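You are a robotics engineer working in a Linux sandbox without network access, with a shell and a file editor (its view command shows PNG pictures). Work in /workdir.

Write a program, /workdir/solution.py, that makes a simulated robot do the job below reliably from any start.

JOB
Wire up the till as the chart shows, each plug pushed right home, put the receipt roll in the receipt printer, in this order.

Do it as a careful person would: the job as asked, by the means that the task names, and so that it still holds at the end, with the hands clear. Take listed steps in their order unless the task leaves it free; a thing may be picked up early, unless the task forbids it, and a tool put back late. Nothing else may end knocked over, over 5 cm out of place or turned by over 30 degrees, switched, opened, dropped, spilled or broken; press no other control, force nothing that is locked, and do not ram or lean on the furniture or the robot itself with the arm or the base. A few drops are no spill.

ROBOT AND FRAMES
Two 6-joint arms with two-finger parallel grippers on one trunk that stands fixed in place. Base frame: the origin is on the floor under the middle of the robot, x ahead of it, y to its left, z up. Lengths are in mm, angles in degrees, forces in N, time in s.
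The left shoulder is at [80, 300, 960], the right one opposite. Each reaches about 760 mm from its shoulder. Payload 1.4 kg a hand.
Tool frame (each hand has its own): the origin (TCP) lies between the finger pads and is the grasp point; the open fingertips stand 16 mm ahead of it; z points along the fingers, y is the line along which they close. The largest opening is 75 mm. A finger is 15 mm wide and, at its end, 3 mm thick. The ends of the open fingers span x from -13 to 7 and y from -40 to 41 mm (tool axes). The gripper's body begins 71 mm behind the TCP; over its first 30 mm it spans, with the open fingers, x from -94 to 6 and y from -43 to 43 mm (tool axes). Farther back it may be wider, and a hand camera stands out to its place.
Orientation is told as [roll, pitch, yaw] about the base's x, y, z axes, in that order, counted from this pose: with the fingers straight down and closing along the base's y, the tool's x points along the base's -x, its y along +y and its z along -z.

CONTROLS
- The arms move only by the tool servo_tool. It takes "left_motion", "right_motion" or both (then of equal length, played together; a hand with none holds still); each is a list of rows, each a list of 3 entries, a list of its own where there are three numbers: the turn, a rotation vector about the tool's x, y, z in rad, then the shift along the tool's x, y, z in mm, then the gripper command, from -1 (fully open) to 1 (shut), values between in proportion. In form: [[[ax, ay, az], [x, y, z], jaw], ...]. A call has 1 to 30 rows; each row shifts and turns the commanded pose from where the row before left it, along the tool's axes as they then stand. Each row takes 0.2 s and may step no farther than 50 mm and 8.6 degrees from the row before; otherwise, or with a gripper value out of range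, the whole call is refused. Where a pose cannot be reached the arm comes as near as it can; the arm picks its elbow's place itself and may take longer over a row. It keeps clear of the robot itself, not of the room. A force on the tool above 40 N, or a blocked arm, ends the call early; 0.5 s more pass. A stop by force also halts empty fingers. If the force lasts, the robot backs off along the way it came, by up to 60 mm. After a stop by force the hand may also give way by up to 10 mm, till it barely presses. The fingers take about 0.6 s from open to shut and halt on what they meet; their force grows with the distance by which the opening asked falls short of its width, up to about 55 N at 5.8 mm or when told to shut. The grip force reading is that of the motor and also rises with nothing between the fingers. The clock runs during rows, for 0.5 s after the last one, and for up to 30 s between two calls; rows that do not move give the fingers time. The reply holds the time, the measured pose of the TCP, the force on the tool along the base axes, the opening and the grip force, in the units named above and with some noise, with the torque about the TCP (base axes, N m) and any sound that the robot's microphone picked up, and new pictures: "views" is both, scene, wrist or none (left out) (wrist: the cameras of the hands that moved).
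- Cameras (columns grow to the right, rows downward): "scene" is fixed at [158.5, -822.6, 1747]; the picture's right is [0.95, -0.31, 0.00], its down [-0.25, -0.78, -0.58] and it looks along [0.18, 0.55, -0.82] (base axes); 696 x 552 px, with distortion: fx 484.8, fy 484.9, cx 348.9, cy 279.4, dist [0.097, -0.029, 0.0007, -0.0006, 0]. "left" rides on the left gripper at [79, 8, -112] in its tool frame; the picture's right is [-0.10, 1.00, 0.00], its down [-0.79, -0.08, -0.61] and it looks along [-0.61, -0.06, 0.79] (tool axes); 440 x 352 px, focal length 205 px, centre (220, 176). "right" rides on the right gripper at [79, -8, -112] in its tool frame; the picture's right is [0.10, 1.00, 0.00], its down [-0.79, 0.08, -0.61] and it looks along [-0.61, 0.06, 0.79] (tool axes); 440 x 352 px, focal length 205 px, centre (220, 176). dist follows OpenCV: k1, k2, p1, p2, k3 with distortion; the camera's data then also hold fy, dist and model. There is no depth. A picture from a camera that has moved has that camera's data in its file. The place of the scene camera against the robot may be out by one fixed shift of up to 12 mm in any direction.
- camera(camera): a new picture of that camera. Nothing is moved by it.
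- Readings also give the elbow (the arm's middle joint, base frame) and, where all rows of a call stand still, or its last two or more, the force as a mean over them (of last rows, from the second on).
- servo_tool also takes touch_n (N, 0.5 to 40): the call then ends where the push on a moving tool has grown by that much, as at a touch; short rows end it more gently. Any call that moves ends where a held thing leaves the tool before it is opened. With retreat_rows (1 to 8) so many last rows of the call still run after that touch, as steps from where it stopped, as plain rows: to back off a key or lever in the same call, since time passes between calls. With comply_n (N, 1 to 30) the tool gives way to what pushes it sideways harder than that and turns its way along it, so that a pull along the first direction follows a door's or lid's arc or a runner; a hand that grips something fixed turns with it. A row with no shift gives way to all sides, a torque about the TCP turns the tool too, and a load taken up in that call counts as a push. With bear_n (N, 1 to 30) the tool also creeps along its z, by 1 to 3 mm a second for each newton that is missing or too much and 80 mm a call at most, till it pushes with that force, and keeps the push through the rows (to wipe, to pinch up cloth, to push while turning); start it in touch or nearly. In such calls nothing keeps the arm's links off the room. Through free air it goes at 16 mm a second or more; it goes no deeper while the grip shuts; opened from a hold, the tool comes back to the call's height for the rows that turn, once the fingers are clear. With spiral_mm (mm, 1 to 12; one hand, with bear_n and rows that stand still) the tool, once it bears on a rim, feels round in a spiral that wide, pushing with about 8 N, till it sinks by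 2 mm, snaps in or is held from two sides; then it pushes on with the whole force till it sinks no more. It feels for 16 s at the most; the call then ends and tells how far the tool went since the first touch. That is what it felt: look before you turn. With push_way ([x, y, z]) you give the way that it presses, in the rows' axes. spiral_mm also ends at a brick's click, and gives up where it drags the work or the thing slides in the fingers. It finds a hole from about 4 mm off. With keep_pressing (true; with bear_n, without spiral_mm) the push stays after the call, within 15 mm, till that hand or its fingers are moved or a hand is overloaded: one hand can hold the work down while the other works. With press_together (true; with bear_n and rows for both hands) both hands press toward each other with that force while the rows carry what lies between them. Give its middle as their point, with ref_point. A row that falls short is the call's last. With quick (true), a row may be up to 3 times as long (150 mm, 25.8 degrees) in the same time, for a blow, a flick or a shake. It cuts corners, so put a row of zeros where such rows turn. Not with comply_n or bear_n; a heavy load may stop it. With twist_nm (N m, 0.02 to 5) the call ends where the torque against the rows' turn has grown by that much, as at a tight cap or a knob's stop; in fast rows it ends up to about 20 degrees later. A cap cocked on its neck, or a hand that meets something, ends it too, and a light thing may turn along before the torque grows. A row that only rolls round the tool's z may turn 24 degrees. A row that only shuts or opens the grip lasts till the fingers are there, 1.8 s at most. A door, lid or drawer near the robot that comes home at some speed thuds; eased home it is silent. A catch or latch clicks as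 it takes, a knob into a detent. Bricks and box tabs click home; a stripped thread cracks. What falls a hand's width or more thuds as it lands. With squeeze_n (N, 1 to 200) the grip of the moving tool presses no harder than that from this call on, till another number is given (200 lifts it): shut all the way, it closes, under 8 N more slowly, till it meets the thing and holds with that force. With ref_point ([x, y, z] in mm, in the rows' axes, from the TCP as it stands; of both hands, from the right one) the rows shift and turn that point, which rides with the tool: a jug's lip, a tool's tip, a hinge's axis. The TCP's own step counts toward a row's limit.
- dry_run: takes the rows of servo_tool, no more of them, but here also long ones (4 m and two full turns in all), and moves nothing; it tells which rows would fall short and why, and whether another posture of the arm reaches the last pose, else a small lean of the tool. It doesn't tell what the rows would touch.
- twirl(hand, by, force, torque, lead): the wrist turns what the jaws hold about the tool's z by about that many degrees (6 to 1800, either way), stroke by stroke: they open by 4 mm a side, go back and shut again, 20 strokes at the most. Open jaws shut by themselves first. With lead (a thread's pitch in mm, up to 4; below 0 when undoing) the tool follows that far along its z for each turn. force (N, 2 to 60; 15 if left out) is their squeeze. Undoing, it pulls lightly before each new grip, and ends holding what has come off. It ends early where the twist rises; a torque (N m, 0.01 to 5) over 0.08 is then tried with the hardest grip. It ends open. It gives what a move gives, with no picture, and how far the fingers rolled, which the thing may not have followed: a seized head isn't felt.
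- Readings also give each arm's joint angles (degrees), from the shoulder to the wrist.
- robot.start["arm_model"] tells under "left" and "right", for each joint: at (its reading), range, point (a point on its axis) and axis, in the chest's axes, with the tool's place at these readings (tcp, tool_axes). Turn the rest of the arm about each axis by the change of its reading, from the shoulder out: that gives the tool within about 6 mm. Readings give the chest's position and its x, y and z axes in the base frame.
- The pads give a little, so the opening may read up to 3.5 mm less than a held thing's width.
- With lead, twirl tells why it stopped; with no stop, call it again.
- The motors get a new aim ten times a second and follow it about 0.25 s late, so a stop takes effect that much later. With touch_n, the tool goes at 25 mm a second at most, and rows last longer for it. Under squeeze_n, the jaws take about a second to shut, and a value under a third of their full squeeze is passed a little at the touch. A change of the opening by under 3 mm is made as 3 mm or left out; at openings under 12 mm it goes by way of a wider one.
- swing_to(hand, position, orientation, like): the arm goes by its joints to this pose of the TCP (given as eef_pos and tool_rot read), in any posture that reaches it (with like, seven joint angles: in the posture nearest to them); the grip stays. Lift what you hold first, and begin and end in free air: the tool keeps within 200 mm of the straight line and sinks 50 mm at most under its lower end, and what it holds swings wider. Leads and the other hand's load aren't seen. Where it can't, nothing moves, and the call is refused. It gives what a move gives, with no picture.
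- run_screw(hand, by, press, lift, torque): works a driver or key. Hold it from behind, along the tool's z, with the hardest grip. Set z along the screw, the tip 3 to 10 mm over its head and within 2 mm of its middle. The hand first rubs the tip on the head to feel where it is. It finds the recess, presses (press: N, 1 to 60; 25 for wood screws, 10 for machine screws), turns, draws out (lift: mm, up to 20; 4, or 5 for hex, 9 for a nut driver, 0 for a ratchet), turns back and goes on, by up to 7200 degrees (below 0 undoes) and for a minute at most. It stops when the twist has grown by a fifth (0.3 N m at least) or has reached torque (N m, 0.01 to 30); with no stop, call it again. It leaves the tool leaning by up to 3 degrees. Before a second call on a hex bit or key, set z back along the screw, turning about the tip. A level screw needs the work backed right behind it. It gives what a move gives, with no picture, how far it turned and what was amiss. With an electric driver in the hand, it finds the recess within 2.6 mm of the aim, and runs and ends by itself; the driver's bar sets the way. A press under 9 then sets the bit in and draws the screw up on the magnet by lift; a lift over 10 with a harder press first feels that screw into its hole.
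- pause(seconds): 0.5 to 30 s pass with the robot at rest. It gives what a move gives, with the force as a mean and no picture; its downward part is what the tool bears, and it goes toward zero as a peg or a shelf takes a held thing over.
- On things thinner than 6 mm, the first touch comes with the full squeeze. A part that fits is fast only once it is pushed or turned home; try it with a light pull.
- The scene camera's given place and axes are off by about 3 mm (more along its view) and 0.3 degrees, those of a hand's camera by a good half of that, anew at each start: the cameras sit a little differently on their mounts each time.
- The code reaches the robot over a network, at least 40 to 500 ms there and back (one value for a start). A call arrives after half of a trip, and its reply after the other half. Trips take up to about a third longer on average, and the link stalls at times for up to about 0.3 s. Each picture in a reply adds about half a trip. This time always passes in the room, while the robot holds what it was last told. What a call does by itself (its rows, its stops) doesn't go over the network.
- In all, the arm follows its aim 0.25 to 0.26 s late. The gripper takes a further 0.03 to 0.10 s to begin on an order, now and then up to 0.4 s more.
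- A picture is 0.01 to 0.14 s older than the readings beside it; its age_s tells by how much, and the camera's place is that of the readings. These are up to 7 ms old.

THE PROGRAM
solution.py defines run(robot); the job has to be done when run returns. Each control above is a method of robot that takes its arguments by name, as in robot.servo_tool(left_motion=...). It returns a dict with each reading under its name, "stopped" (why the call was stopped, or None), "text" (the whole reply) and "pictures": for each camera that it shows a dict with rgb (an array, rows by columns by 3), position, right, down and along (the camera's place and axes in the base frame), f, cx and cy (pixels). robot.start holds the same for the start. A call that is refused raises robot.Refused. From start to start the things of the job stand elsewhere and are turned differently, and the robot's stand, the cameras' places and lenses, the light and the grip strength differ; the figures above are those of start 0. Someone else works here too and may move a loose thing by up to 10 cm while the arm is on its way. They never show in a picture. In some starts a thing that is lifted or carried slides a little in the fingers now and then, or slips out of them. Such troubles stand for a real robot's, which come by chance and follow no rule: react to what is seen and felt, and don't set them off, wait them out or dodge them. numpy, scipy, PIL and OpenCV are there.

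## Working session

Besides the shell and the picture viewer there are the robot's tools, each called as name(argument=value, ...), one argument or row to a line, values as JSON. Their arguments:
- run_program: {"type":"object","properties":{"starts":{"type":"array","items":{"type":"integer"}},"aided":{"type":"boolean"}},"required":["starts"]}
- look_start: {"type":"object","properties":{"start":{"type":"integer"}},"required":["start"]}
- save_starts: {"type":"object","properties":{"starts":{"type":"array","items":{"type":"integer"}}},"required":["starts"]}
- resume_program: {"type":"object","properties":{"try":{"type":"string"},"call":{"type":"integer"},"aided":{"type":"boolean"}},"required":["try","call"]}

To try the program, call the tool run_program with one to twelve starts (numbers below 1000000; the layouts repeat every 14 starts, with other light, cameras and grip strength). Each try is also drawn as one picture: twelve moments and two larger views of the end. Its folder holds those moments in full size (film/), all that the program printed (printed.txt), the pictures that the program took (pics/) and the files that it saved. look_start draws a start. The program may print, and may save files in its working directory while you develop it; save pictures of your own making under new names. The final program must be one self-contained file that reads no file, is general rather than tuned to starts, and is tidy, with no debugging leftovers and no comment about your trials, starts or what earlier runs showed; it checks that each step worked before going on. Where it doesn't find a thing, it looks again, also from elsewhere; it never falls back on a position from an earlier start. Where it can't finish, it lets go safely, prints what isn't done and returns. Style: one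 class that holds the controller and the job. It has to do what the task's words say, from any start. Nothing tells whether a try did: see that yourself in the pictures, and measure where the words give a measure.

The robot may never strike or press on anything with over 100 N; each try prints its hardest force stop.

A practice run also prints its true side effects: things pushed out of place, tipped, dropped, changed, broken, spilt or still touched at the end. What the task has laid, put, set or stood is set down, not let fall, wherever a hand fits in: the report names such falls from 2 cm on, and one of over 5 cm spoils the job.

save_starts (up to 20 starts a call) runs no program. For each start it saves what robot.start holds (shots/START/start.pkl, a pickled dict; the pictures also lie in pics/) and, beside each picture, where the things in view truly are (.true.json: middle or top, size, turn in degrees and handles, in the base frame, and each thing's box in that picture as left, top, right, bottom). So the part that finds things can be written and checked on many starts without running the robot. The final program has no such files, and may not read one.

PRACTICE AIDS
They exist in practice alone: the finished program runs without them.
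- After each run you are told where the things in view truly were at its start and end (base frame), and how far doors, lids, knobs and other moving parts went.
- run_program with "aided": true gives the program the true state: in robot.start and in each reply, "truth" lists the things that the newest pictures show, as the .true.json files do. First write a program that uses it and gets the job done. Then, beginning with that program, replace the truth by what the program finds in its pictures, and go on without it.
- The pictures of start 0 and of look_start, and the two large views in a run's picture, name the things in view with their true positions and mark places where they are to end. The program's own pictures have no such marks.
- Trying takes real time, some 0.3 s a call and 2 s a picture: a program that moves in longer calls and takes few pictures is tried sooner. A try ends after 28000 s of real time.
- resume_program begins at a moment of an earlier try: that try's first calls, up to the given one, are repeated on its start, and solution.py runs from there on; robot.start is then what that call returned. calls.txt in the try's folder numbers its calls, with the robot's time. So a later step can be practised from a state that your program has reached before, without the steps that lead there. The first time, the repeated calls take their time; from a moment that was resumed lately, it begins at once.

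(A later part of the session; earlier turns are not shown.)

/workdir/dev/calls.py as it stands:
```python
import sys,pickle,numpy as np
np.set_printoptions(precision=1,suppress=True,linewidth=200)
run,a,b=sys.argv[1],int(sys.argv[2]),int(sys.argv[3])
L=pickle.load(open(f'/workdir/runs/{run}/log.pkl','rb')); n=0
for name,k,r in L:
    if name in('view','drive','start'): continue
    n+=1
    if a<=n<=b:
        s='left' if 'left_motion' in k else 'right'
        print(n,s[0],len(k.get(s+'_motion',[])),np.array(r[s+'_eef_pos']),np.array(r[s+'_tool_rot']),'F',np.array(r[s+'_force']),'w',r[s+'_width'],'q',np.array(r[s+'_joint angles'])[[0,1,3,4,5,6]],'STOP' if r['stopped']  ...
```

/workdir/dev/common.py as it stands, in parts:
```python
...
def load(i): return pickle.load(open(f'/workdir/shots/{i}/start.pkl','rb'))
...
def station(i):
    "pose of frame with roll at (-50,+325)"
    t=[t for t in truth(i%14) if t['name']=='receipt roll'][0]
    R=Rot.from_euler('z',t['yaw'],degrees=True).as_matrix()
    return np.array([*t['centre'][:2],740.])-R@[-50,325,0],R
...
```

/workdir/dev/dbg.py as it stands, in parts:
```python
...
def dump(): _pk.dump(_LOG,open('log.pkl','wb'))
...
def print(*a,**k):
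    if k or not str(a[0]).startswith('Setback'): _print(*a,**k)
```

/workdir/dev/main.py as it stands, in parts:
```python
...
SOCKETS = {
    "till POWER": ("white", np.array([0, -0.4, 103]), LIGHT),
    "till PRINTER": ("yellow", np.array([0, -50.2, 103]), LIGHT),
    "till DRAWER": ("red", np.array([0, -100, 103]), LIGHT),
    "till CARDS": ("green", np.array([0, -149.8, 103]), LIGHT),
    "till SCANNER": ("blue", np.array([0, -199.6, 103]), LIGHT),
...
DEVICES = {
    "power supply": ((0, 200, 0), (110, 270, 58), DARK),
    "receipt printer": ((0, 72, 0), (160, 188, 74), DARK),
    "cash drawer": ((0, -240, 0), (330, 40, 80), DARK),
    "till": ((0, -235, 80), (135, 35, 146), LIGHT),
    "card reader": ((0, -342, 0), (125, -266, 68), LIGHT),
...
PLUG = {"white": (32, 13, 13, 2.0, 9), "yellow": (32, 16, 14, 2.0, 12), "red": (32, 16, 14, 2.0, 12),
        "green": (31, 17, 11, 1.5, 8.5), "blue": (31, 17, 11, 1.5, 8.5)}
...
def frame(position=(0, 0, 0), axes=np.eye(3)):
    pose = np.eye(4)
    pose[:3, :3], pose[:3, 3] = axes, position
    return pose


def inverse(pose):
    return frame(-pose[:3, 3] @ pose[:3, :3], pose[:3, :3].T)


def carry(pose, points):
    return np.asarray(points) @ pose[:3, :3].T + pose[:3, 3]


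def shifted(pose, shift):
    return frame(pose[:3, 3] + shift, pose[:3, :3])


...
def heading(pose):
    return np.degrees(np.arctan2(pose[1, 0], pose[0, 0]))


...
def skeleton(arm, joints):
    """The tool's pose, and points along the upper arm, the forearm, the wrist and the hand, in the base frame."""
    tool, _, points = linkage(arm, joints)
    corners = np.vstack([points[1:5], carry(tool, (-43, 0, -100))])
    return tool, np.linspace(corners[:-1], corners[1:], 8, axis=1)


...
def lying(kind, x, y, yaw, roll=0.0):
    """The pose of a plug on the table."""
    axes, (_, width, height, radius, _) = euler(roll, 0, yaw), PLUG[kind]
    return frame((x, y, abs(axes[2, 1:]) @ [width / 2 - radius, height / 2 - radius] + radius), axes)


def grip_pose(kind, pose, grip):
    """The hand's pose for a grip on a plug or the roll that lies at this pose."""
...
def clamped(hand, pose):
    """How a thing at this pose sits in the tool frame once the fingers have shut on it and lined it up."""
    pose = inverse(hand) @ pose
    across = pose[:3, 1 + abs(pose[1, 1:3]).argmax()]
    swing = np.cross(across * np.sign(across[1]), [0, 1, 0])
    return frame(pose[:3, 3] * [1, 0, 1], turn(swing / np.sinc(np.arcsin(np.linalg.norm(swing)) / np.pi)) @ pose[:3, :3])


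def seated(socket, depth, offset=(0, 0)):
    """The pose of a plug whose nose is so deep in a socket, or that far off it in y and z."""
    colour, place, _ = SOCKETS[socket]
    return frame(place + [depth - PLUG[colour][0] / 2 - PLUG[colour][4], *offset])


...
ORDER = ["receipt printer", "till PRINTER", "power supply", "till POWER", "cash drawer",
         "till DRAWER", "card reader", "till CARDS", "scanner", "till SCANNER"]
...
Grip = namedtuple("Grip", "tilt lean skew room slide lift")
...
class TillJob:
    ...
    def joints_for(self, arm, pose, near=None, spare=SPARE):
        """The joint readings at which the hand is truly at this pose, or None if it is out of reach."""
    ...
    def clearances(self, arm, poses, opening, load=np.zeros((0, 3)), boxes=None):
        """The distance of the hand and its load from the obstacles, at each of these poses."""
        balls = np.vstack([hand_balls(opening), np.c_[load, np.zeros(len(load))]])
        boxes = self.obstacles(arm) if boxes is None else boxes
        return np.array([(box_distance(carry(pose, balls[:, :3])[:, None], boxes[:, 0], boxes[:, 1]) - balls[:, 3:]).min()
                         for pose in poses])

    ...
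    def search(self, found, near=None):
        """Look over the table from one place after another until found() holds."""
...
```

```bash
cd /workdir; cat > dev/trunkfit.py <<'E'
import sys,pickle,re; sys.path.insert(0,'/workdir/dev')
from main import *
from common import load
np.set_printoptions(precision=0,suppress=True,linewidth=200)
j=TillJob(SimpleNamespace(start=load(0))); arm=j.arms[0]
o=pickle.load(open('runs/022_start0/trunk.pkl','rb')); C=[];FREE=[]
for name,poses,t in o:
    m=re.search(r"\(row (\d+): (.*?); short by ([0-9.]+) mm",t)
    k=int(m[1])-1 if m else 30; q=None
    for p in poses[:k+1]:
        q=j.joints_for(arm,p,q,0)
        if q is None: break
        FREE.append(q)
    if m and q is not None: FREE.pop()
    if m and 'body' in m[2] and k>0 and q is not None:
        L=skeleton(arm,q)[1]; C.append(L)
        if len(C)%2: print(poses[k][:3,3],m[3],'elbow',L[1,0],'wrist',L[2,0],L[3,0],L[3,-1])
pickle.dump((C,[skeleton(arm,q)[1] for q in FREE]),open('dev/trunk.pkl','wb'))
E
python dev/trunkfit.py | head -50
```

```text
[ 280. -100.  760.] 6.0 elbow [ 134.  135. 1169.] wrist [194.   1. 964.] [226. -71. 935.] [249. -74. 861.]
[260.   0. 760.] 10.0 elbow [ 143.  172. 1188.] wrist [ 235.   30. 1001.] [268. -21. 944.] [265.  -4. 869.]
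[270.   0. 760.] 11.0 elbow [ 157.  148. 1170.] wrist [ 260.  -13. 1005.] [279. -43. 929.] [275.   4. 869.]
[310.   0. 760.] 12.0 elbow [ 139.  156. 1181.] wrist [208.  28. 975.] [241. -31. 926.] [270.   0. 861.]
[260.  80. 760.] 10.0 elbow [ 135.  217. 1207.] wrist [ 231.  109. 1001.] [273.  62. 945.] [265.  76. 869.]
[270.  80. 760.] 11.0 elbow [ 150.  195. 1196.] wrist [ 258.   70. 1005.] [284.  40. 932.] [275.  84. 869.]
[310.  80. 760.] 12.0 elbow [ 137.  197. 1201.] wrist [201. 110. 972.] [244.  53. 929.] [270.  80. 861.]
[260. 160. 760.] 10.0 elbow [ 122.  257. 1218.] wrist [ 227.  184. 1001.] [279. 149. 945.] [265. 156. 869.]
[270. 160. 760.] 11.0 elbow [ 139.  241. 1212.] wrist [ 253.  154. 1005.] [290. 126. 935.] [275. 164. 869.]
[310. 160. 760.] 12.0 elbow [ 138.  233. 1211.] wrist [190. 189. 968.] [247. 139. 933.] [270. 160. 861.]
[220. 160. 850.] 5.0 elbow [ -55.  404. 1158.] wrist [ 115.  251. 1051.] [ 174.  197. 1027.] [189. 186. 951.]
[290. 240. 760.] 12.0 elbow [ 129.  281. 1219.] wrist [ 251.  247. 1001.] [310. 230. 944.] [296. 240. 869.]
[280. 240. 760.] 6.0 elbow [ 138.  298. 1217.] wrist [168. 297. 967.] [245. 295. 933.] [249. 266. 861.]
[290. 240. 760.] 5.0 elbow [ 133.  249. 1215.] wrist [209. 195. 980.] [255. 162. 918.] [259. 214. 861.]
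[240. 240. 850.] 4.0 elbow [  -8.  325. 1207.] wrist [ 202.  248. 1091.] [ 260.  227. 1034.] [246. 240. 959.]
[260. 240. 850.] 5.0 elbow [ -70.  369. 1164.] wrist [ 130.  263. 1054.] [ 200.  226. 1025.] [220. 240. 951.]
[290. 320. 760.] 12.0 elbow [ 125.  306. 1220.] wrist [ 249.  318. 1001.] [311. 323. 945.] [296. 320. 869.]
[280. 320. 760.] 6.0 elbow [ 124.  331. 1219.] wrist [189. 363. 977.] [247. 392. 924.] [249. 346. 861.]
[290. 320. 760.] 5.0 elbow [ 133.  284. 1218.] wrist [186. 273. 972.] [257. 257. 929.] [259. 294. 861.]
[260. 320. 850.] 4.0 elbow [-110.  270. 1140.] wrist [ 122.  311. 1051.] [ 201.  325. 1026.] [220. 320. 951.]
```

```bash
cd /workdir; cat > dev/trunkfit.py <<'E'
import sys,pickle,re; sys.path.insert(0,'/workdir/dev')
from main import *
from common import load
np.set_printoptions(precision=0,suppress=True,linewidth=200)
j=TillJob(SimpleNamespace(start=load(0))); arm=j.arms[0]
o=pickle.load(open('runs/022_start0/trunk.pkl','rb')); R={}
for (name,poses,t),(y,z,tilt,yaw) in zip(o,[c for c in product((-100,0,80,160,240,320),(760,850,1100),(20,45,70),(-40,0,40)) if not(c[1]==1100 and c[2]<45 or c[1]<1000 and c[2]>45)]):
    m=re.search(r"\(row (\d+): (.*?); short by ([0-9.]+) mm",t)
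    s='free'
    if m:
        k=int(m[1])-1; p=shifted(poses[k],[float(m[3]),0,0]); cam=carry(p,(82,0,-116))
        s='%s x%d cam%s'%('B' if 'body' in m[2] else 'o',p[0,3],cam.round().astype(int).tolist())
    R.setdefault((z,tilt,yaw),[]).append(s)
for k,v in R.items(): print(k,' | '.join(v))
E
python dev/trunkfit.py | cut -c1-230
```

```text
(760, 20, -40) o x533 cam[444, -25, 841] | B x270 cam[181, 75, 841] | B x270 cam[181, 155, 841] | B x270 cam[181, 235, 841] | B x270 cam[181, 315, 841] | B x270 cam[181, 395, 841]
(760, 20, 0) o x547 cam[430, -100, 841] | B x303 cam[186, 0, 841] | B x303 cam[186, 80, 841] | B x303 cam[186, 160, 841] | B x302 cam[185, 240, 841] | B x302 cam[185, 320, 841]
(760, 20, 40) o x574 cam[485, -175, 841] | B x281 cam[192, -75, 841] | B x281 cam[192, 5, 841] | B x281 cam[192, 85, 841] | B x281 cam[192, 165, 841] | B x281 cam[192, 245, 841]
(760, 45, -40) B x286 cam[179, -10, 784] | B x286 cam[179, 90, 784] | B x286 cam[179, 170, 784] | B x286 cam[179, 250, 784] | B x286 cam[179, 330, 784] | B x286 cam[179, 410, 784]
(760, 45, 0) B x321 cam[181, -100, 784] | B x322 cam[182, 0, 784] | B x322 cam[182, 80, 784] | B x322 cam[182, 160, 784] | B x322 cam[182, 240, 784] | B x322 cam[182, 320, 784]
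(760, 45, 40) o x555 cam[448, -190, 784] | B x295 cam[188, -90, 784] | B x295 cam[188, -10, 784] | B x295 cam[188, 70, 784] | B x295 cam[188, 150, 784] | B x295 cam[188, 230, 784]
(850, 20, -40) o x557 cam[468, -25, 931] | free | free | free | B x216 cam[127, 315, 931] | free
(850, 20, 0) o x569 cam[452, -100, 931] | free | free | free | B x244 cam[127, 240, 931] | B x256 cam[139, 320, 931]
(850, 20, 40) o x592 cam[503, -175, 931] | o x504 cam[415, -75, 931] | free | free | free | free
(850, 45, -40) free | free | free | B x225 cam[118, 250, 874] | B x225 cam[118, 330, 874] | free
(850, 45, 0) free | free | free | free | B x265 cam[125, 240, 874] | B x264 cam[124, 320, 874]
(850, 45, 40) o x567 cam[460, -190, 874] | o x250 cam[143, -90, 874] | o x222 cam[115, -10, 874] | free | free | B x238 cam[131, 230, 874]
(1100, 45, -40) o x580 cam[473, -10, 1124] | free | free | free | free | o x248 cam[141, 410, 1124]
(1100, 45, 0) o x618 cam[478, -100, 1124] | o x524 cam[384, 0, 1124] | free | free | free | free
(1100, 45, 40) o x693 cam[586, -190, 1124] | o x618 cam[511, -90, 1124] | o x563 cam[456, -10, 1124] | o x511 cam[404, 70, 1124] | o x281 cam[174, 150, 1124] | free
(1100, 70, -40) free | free | free | free | free | o x268 cam[163, 408, 1063]
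(1100, 70, 0) o x218 cam[81, -100, 1063] | free | free | free | free | free
(1100, 70, 40) o x649 cam[544, -188, 1063] | o x567 cam[462, -88, 1063] | o x470 cam[365, -8, 1063] | o x360 cam[255, 72, 1063] | o x297 cam[192, 152, 1063] | o x239 cam[134, 232, 1063]
```

```bash
cd /workdir; for r in runs/017_* runs/021_*; do awk -v r=${r#runs/} '/WORK cash drawer/{w=$0; sub(/.*\(t/,"(t",w); on=1; s=""} on&&/aligned/{s=s" |"} on&&/press/{s=s" "$3":"$4} on&&/40 N/{s=s" STOP"} on&&/ out /{o=$5} on&&/HOME cash/{print r,w,s,"out",o; on=0}' $r/dbg.txt | tr -d '[' | cut -c1-220; done; cat runs/017_*/dbg.txt runs/021_*/dbg.txt | awk '/  out /{print $(NF-1)}' | sort -n | awk '{a[NR]=$1} END{for(i=0;i<=20;i++) printf "%s ", a[int(1+(NR-1)*i/20)]; print NR; for(i=NR-14;i<=NR;i++) printf "%s ",a[i]}'
```

```text
017_start101 (t48.5 l0 k12 r22 s-7 u4.5)  | 8:0.7 15:6.4 21:12.5 out 0.57
017_start104 (t48.5 l0 k-12 r22 s-7 u0)  | 8:5.0 15:8.9 21:14.3 out -0.38
017_start105 (t48.5 l0 k-12 r22 s-7 u0)  | 8:6.2 15:8.0 21:12.8 out 0.19
017_start106 (t48.5 l0 k12 r22 s-7 u0)  | 8:7.5 15:10.9 21:16.1 out 0.99
017_start108 (t48.5 l0 k-12 r22 s-7 u0)  | 8:6.9 15:9.2 21:13.7 out -0.77
017_start109 (t48.5 l0 k12 r22 s-7 u0)  | 8:5.7 15:7.1 21:12.3 out 1.06
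017_start111 (t48.5 l0 k-12 r22 s-3 u4.5)  | 8:5.3 15:8.7 21:10.2 25:14.2 out -0.63
021_start140 (t48.5 l0 k0 r22 s-7 u0)  | 8:6.2 15:7.9 STOP 21:11.7 out 3.18
021_start141 (t48.5 l0 k12 r22 s-7 u0)  | 8:3.2 15:6.1 21:8.3 25:12.8 out -0.63
021_start142 (t48.5 l0 k-12 r22 s-7 u0)  | 8:5.8 15:9.6 21:10.9 25:14.8 out 0.55
021_start143 (t48.5 l0 k12 r22 s-7 u0)  | 8:5.5 15:7.2 21:8.3 25:8.9 28:9.6 29:10.7 STOP 30:10.0 STOP 31:11.4 -2:8.5 -5:8.1 -9:7.6 -14:7.4 -20:6.9 -26:6.5 | 8:5.6 15:7.2 21:12.1 out 0.56
021_start144 (t48.5 l0 k12 r22 s-7 u0)  | 8:2.6 15:6.6 21:11.9 out 0.58
021_start145 (t48.5 l0 k12 r22 s-7 u0)  | 8:6.8 15:8.4 21:13.2 out 0.86
021_start152 (t48.5 l0 k0 r22 s-7 u0)  | 8:7.7 15:11.6 21:16.8 out 0.59
021_start153 (t48.5 l0 k-12 r22 s-7 u0)  | 8:3.2 15:6.5 21:8.7 25:13.2 out -0.05
-1.73 -0.89 -0.74 -0.62 -0.46 -0.40 -0.34 -0.28 -0.24 -0.19 -0.13 -0.08 inf 0.07 0.16 0.21 0.41 0.59 0.88 1.30 3.18 308
1.36 1.40 1.41 1.41 1.49 1.51 1.54 1.55 1.60 1.61 1.74 2.11 2.34 2.90 3.18 
```

```bash
cd /workdir; awk '$1>=75 && $1<=112' runs/021_start145/dbg.txt | cut -c1-200 | head -40;  python dev/calls.py 021_start145 88 101 | cut -c1-160; cat > /tmp/c.py <<'E'
import sys; sys.path.insert(0,'/workdir/dev')
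from main import *
from common import load
j=TillJob(SimpleNamespace(start=load(0))); arm=j.arms[1]
boxes=np.array([b[:2] for b in DEVICES.values()])
for so in ('cash drawer','scanner','card reader','receipt printer','power supply','till CARDS'):
  c=SOCKETS[so][0]; p=lying(c,-100,0,0); print(so,[(t,s,round(j.clearances(arm,[seated(so,PLUG[c][4])@inverse(clamped(grip_pose(c,p,Grip(t,0,0,22,s,0)),p))],15,boxes=boxes)[0],1)) for t in (35,43,48.5) for s in (1,-3,-7,-10)])
E
python /tmp/c.py | sed 's/np.float64//g'
```

```text
  75   look l marks 1 [-148.8 399.3 164.9 -0.5 0.0 0.2] corr [0.2 -0.3 0.3]
  75   table y(-132 403 6 / 81)1.0 w(-183 276 7 / 91)0.9 r(-40 -480 7 / -82)0.8? r(-94 -135 7 / 98)0.8? g(-199 -135 6 / 94)0.8? b(-30 -152 6 / 80)0.8? b(-94 -495 6 / -102)0.8? g(-173 -483 6 / -85)0.8?
  75 WORK till PRINTER : l yellow (-132 403 6 / 81) (t43 l0 k0 r22 s-7 u0)
  77   look l marks 0 [-139.0 374.0 83.6 -0.1 -42.6 81.7] corr [-0.1 0.0 0.0]
  80   look l marks 0 [-136.5 391.5 34.5 -0.3 -43.0 82.0] corr [-0.1 0.0 0.0]
  82   picked w 15.10 prior [10.1 0.0 -8.8 0.0 -3.6 0.0]
  84   look l marks 7 [-73.5 -45.8 92.9 1.1 -43.4 -0.4] corr [1.6 2.8 -2.6] held 0.98 [9.9 0.7 -9.5 0.0 -7.1 -0.0]
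  87   look l marks 6 [-51.0 -51.5 109.6 0.5 -39.8 -0.8] corr [-2.5 -2.1 -0.7] held 0.98 [9.8 0.9 -9.5 0.0 -7.1 0.0]
  90   look l marks 6 [-40.2 -50.8 114.2 0.0 -39.9 0.1] corr [-0.2 0.2 -0.0] held 0.98 [9.9 0.8 -9.5 0.0 -7.1 0.0]
  91   aligned [4.8 0.1 0.3]
  92   press 8 [8.7 -0.7 0.7]
  92 SETBACK till PRINTER : a pose is out of reach [15.0, 3.5]
  93   press -2 [5.4 -2.8 1.7]
  94   press -5 [4.4 -2.7 1.1]
  95   press -9 [4.0 -3.2 1.3]
  96   press -14 [3.4 -3.2 1.1]
  97   press -20 [3.0 -3.0 1.3]
  98   press -26 [2.5 -2.6 1.0]
  99 !! ['stopped in row 7 (left hand): the force on the tool passed its limit at 40 N (the readings are from after the stop); the commanded pose is now the measured one']
 100   press -2 [1.7 1.5 1.1]
 101   press -5 [1.3 0.8 1.3]
 102   press -9 [0.7 -0.0 1.5]
 103   press -14 [0.3 -0.3 1.7]
 104   press -20 [-0.0 -0.4 2.1]
 105 !! ["left hand out of reach, approached as far as the arm can: row 6 (row 6: the arm would meet the robot's body; short by 7.0 mm and 1.0 degrees)"]
 106   press -26 [-0.1 -1.2 1.6]
 107 !! ['stopped in row 5 (left hand): the force on the tool passed its limit at 40 N (the readings are from after the stop); the commanded pose is now the measured one']
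 108   press -2 [-11.2 1.6 -2.3]
88 l 11 [ 451.1 -158.1  865.7] [ -3.3 -42.1   3.2] F [-6.6  8.3 -1.1] w 15.0 q [ 55.4  67.6  30.9  53.3 122.8  48.9] 
89 l 11 [ 450.6 -157.2  861.9] [ -2.6 -41.8   2.7] F [-7.7 10.3 -1.1] w 15.0 q [ 55.4  68.   30.9  53.5 122.8  48.8] 
90 l 1 [ 450.7 -157.2  861.9] [ -2.6 -41.8   2.7] F [-7.8 10.9 -1. ] w 15.0 q [ 55.4  68.   30.8  53.5 122.8  48.8] 
91 l 13 [ 459.  -157.   861.5] [ -2.5 -41.6   2.6] F [-7.5  5.   1.1] w 15.0 q [ 54.7  73.2  20.4  58.5 122.2  48.1] 
92 l 10 [ 462.9 -157.5  861.8] [ -3.  -41.7   2.8] F [-4.1  2.   0.9] w 15.0 q [ 54.3  75.3  16.2  60.  122.   47.7] 
93 l 8 [ 459.2 -160.1  862.5] [ -3.6 -42.4   3.4] F [ 6.4 -9.2  1.9] w 15.0 q [ 54.9  71.1  24.9  55.1 122.7  48.3] 
94 l 8 [ 457.8 -160.5  861.5] [ -4.  -43.3   4. ] F [ 0.4  3.  -2.7] w 15.0 q [ 55.3  68.5  30.7  51.4 123.6  48.6] 
95 l 10 [ 457.1 -161.3  861.2] [ -4.5 -44.2   4.6] F [ 8.9 -9.8  1.7] w 15.0 q [ 55.6  66.9  34.3  48.8 124.3  48.9] 
96 l 12 [ 456.1 -161.5  860.5] [ -4.9 -45.1   5.1] F [ 7.7 -4.4  0.2] w 15.0 q [ 55.8  65.3  38.   45.9 125.2  49. ] 
97 l 14 [ 455.4 -161.6  860.1] [ -5.1 -46.2   5.5] F [ 8.5 -7.4  0.8] w 15.0 q [ 56.2  64.2  40.7  43.8 126.2  49. ] 
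98 l 18 [ 454.6 -161.5  859.1] [ -5.4 -47.4   6. ] F [ 2.7  0.7 -1. ] w 15.0 q [ 56.5  62.9  44.   41.  127.3  49. ] 
99 l 21 [ 455.3 -157.4  857.6] [-33.4 -42.7  33.1] F [-2.7  5.1 -2.5] w 19.7 q [ 54.7  49.5  74.6  12.9 122.9  61.1] STOP
100 l 8 [ 453.7 -159.4  858.9] [-33.1 -43.1  32.4] F [ 8.  -6.7 -2.6] w 19.1 q [ 55.   49.6  74.3  13.  123.1  60.5] 
101 l 8 [ 453.2 -160.1  858.9] [-33.4 -43.4  32.6] F [ 7.9 -4.5 -3.8] w 18.8 q [ 55.2  49.6  74.4  12.7 123.5  60.5] 
cash drawer [(35, 1, (-11.5)), (35, -3, (-11.1)), (35, -7, (-8.9)), (35, -10, (-7.7)), (43, 1, (-5.1)), (43, -3, (-2.0)), (43, -7, (-0.4)), (43, -10, (1.1)), (48.5, 1, (1.5)), (48.5, -3, (4.0)), (48.5, -7, (7.2)), (48.5, -10, (9.2))]
scanner [(35, 1, (-7.9)), (35, -3, (-6.2)), (35, -7, (-3.6)), (35, -10, (-3.6)), (43, 1, (1.6)), (43, -3, (3.9)), (43, -7, (7.7)), (43, -10, (10.7)), (48.5, 1, (7.0)), (48.5, -3, (11.0)), (48.5, -7, (15.0)), (48.5, -10, (18.0))]
card reader [(35, 1, (3.0)), (35, -3, (7.0)), (35, -7, (11.0)), (35, -10, (14.0)), (43, 1, (5.4)), (43, -3, (9.4)), (43, -7, (13.4)), (43, -10, (16.4)), (48.5, 1, (7.0)), (48.5, -3, (11.0)), (48.5, -7, (15.0)), (48.5, -10, (18.0))]
receipt printer [(35, 1, (3.5)), (35, -3, (7.5)), (35, -7, (11.5)), (35, -10, (14.5)), (43, 1, (5.9)), (43, -3, (9.9)), (43, -7, (13.9)), (43, -10, (16.9)), (48.5, 1, (7.5)), (48.5, -3, (11.5)), (48.5, -7, (15.5)), (48.5, -10, (18.5))]
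power supply [(35, 1, (3.5)), (35, -3, (7.5)), (35, -7, (11.5)), (35, -10, (14.5)), (43, 1, (5.9)), (43, -3, (9.9)), (43, -7, (13.9)), (43, -10, (16.9)), (48.5, 1, (7.5)), (48.5, -3, (11.5)), (48.5, -7, (15.5)), (48.5, -10, (18.5))]
till CARDS [(35, 1, (3.0)), (35, -3, (7.0)), (35, -7, (11.0)), (35, -10, (14.0)), (43, 1, (5.4)), (43, -3, (9.4)), (43, -7, (13.4)), (43, -10, (16.4)), (48.5, 1, (7.0)), (48.5, -3, (11.0)), (48.5, -7, (15.0)), (48.5, -10, (18.0))]
```

```bash
cd /workdir; cat dev/fake.py | head -60; cat > /tmp/c.py <<'E'
import sys; sys.path.insert(0,'/workdir/dev')
from main import *
from common import load,station
print(' '*22,' '.join('%-7s'%s[-7:] for s in ORDER))
for i in range(14):
  j=TillJob(SimpleNamespace(start=load(i))); o,R=station(i); j.till=frame(o,R); row=[]
  for so in ORDER:
    c=SOCKETS[so][0]; p=lying(c,-100,0,0); e=[]
    for arm in j.arms:
        q=j.joints_for(arm,seated(so,PLUG[c][4])@inverse(clamped(grip_pose(c,p,Grip(43,0,0,22,-3,0)),p)),None,1)
        e.append('  -' if q is None else '%3d'%q[2])
    row.append('/'.join(e))
  print('%2d %4d %4d %4d     '%(i,o[0],o[1],heading(j.till)),' '.join(row))
E
python /tmp/c.py
```

```text
"planning check without the simulator: true plug poses, nominal arms"
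from t3 import *; import sys
def job(i):
    s=load(i); j=TillJob(SimpleNamespace(start=s)); j.rough=j.till=true_station(i)
    j.plugs=[SimpleNamespace(kind=c,pose=p,socket=None,share=1,fresh=True) for c,p in tplugs(i)]
    j.roll=SimpleNamespace(kind='roll',pose=frame((-45.8,325.3,29)))
    def follow(arm,poses,pace=30):
        for p in poses: arm.joints=j.joints_for(arm,p,arm.joints,1)
    j.follow=follow; j.drive=lambda *a,**k:True; j.review=lambda p:False
    for a in j.arms: a.ready=True; a.opening=a.width=3; j.park(a)
    return j
def g4(g): return ('(t%g l%g k%g r%g s%g u%g)'%tuple(g)).replace('t43 ','').replace('l0 ','').replace('l-0 ','').replace('k0 ','').replace('r22 ','').replace('s-3 ','').replace('u0','').replace('()','')
def p3(T): return '%.0f,%.0f'%(*T[:2,3],)
if __name__=='__main__':
  for i in map(int,sys.argv[1:]):
    j=job(i); t=time.time(); out=[]
    def pick(arm,plug,grip,**k):
        j.turn_to(arm); h=grip_pose(plug.kind,plug.pose,grip); j.travel(arm,j.hover(h),130); j.follow(arm,[h]); arm.width=15; j.note_grip(arm,plug); out.append(arm.name[0]+g4(grip))
    def plug_in(arm,so):
        p=arm.held; j.travel(arm,j.seating(arm,so,-40,(0,5)),max(SOCKETS[so][1][2]+25,95),j.slack_pull(arm)); p.socket=so; p.pose=seated(so,9); arm.held=None
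        e=j.loose_ends(p.kind); out.append(('>'+p3(e[0].pose) if e else '|') if so.startswith('till') or e else 'NOLAY')
    def lay_down(arm,places,roll): arm.held.pose=places[0]; arm.held=None; out.append('SHIFT'); j.follow(arm,[shifted(j.hand(arm),[0,0,50])])
    lw=j.laying_way
    def laying_way(arm,so,pl):
        r=lw(arm,so,pl)
        if r: P=r[2]@j.in_hand(arm); out.append('[z%.0f y%.0f]'%(P[2,3],heading(P)))
        return r
    j.laying_way=laying_way
    j.pick,j.plug_in,j.lay_down=pick,plug_in,lay_down
    for so in ORDER:
        try:
            for _ in range(3):
                if so in j.open_sockets() and j.loose_ends(SOCKETS[so][0]): j.work_on(so)
        except Setback as e:
            out.append('FAIL %s %s'%(so,e))
            for a in j.arms: a.held=None
    print(i,round(time.time()-t),*out)
                       printer PRINTER  supply l POWER  drawer  DRAWER  reader l CARDS scanner SCANNER
 0  550 -100    0       89/ 74   -/105 107/  -  35/ 98   -/117   -/110   -/113   -/113   -/ 99   -/114
 1  500 -100    0      102/ 87  13/118 120/ 47  59/111   -/130   -/123   -/126   -/126   -/112   -/127
 2  500    0    0      119/ 49  77/102 129/  -  91/ 91  18/123  59/111   -/131   -/118   -/125   -/123
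 3  500    0    0      119/ 49  77/102 129/  -  91/ 91  18/123  59/111   -/131  13/118   -/125   -/123
 4  550  -50    0       99/ 55  35/ 98 113/  -  62/ 89   -/114   -/105   -/116   -/110   -/107   -/113
 5  500 -100    0      102/ 87  13/118 120/ 47  58/111   -/130   -/123   -/126   -/126   -/112   -/127
 6  500  -50    0      112/ 72  59/111 126/  -  77/102   -/128  13/118   -/129   -/123   -/120   -/126
 7  500 -100    0      102/ 87   -/118 120/ 47  58/111   -/130   -/123   -/126   -/126   -/112   -/127
 8  500    0    0      119/ 49  77/102 129/  -  91/ 91  18/123  59/111   -/131   -/118   -/125   -/123
 9  424  424   45      153/  - 126/  - 152/  - 135/  - 106/  - 116/  -  52/  - 104/  -   -/  -  91/  -
10  550  -50    0       99/ 55  35/ 98 113/  -  62/ 89   -/114   -/105   -/116   -/110   -/107   -/113
11  500   50    0      125/  -  91/ 91 131/  - 102/ 77  60/116  77/102   -/130  58/111   -/129  13/118
12  500   50    0      125/  -  91/ 91 131/  - 102/ 77  60/116  77/102   -/130  58/111   -/129  13/117
13  500  -50    0      111/ 72  58/111 126/  -  77/102   -/127  13/118   -/129   -/123   -/120   -/126
```

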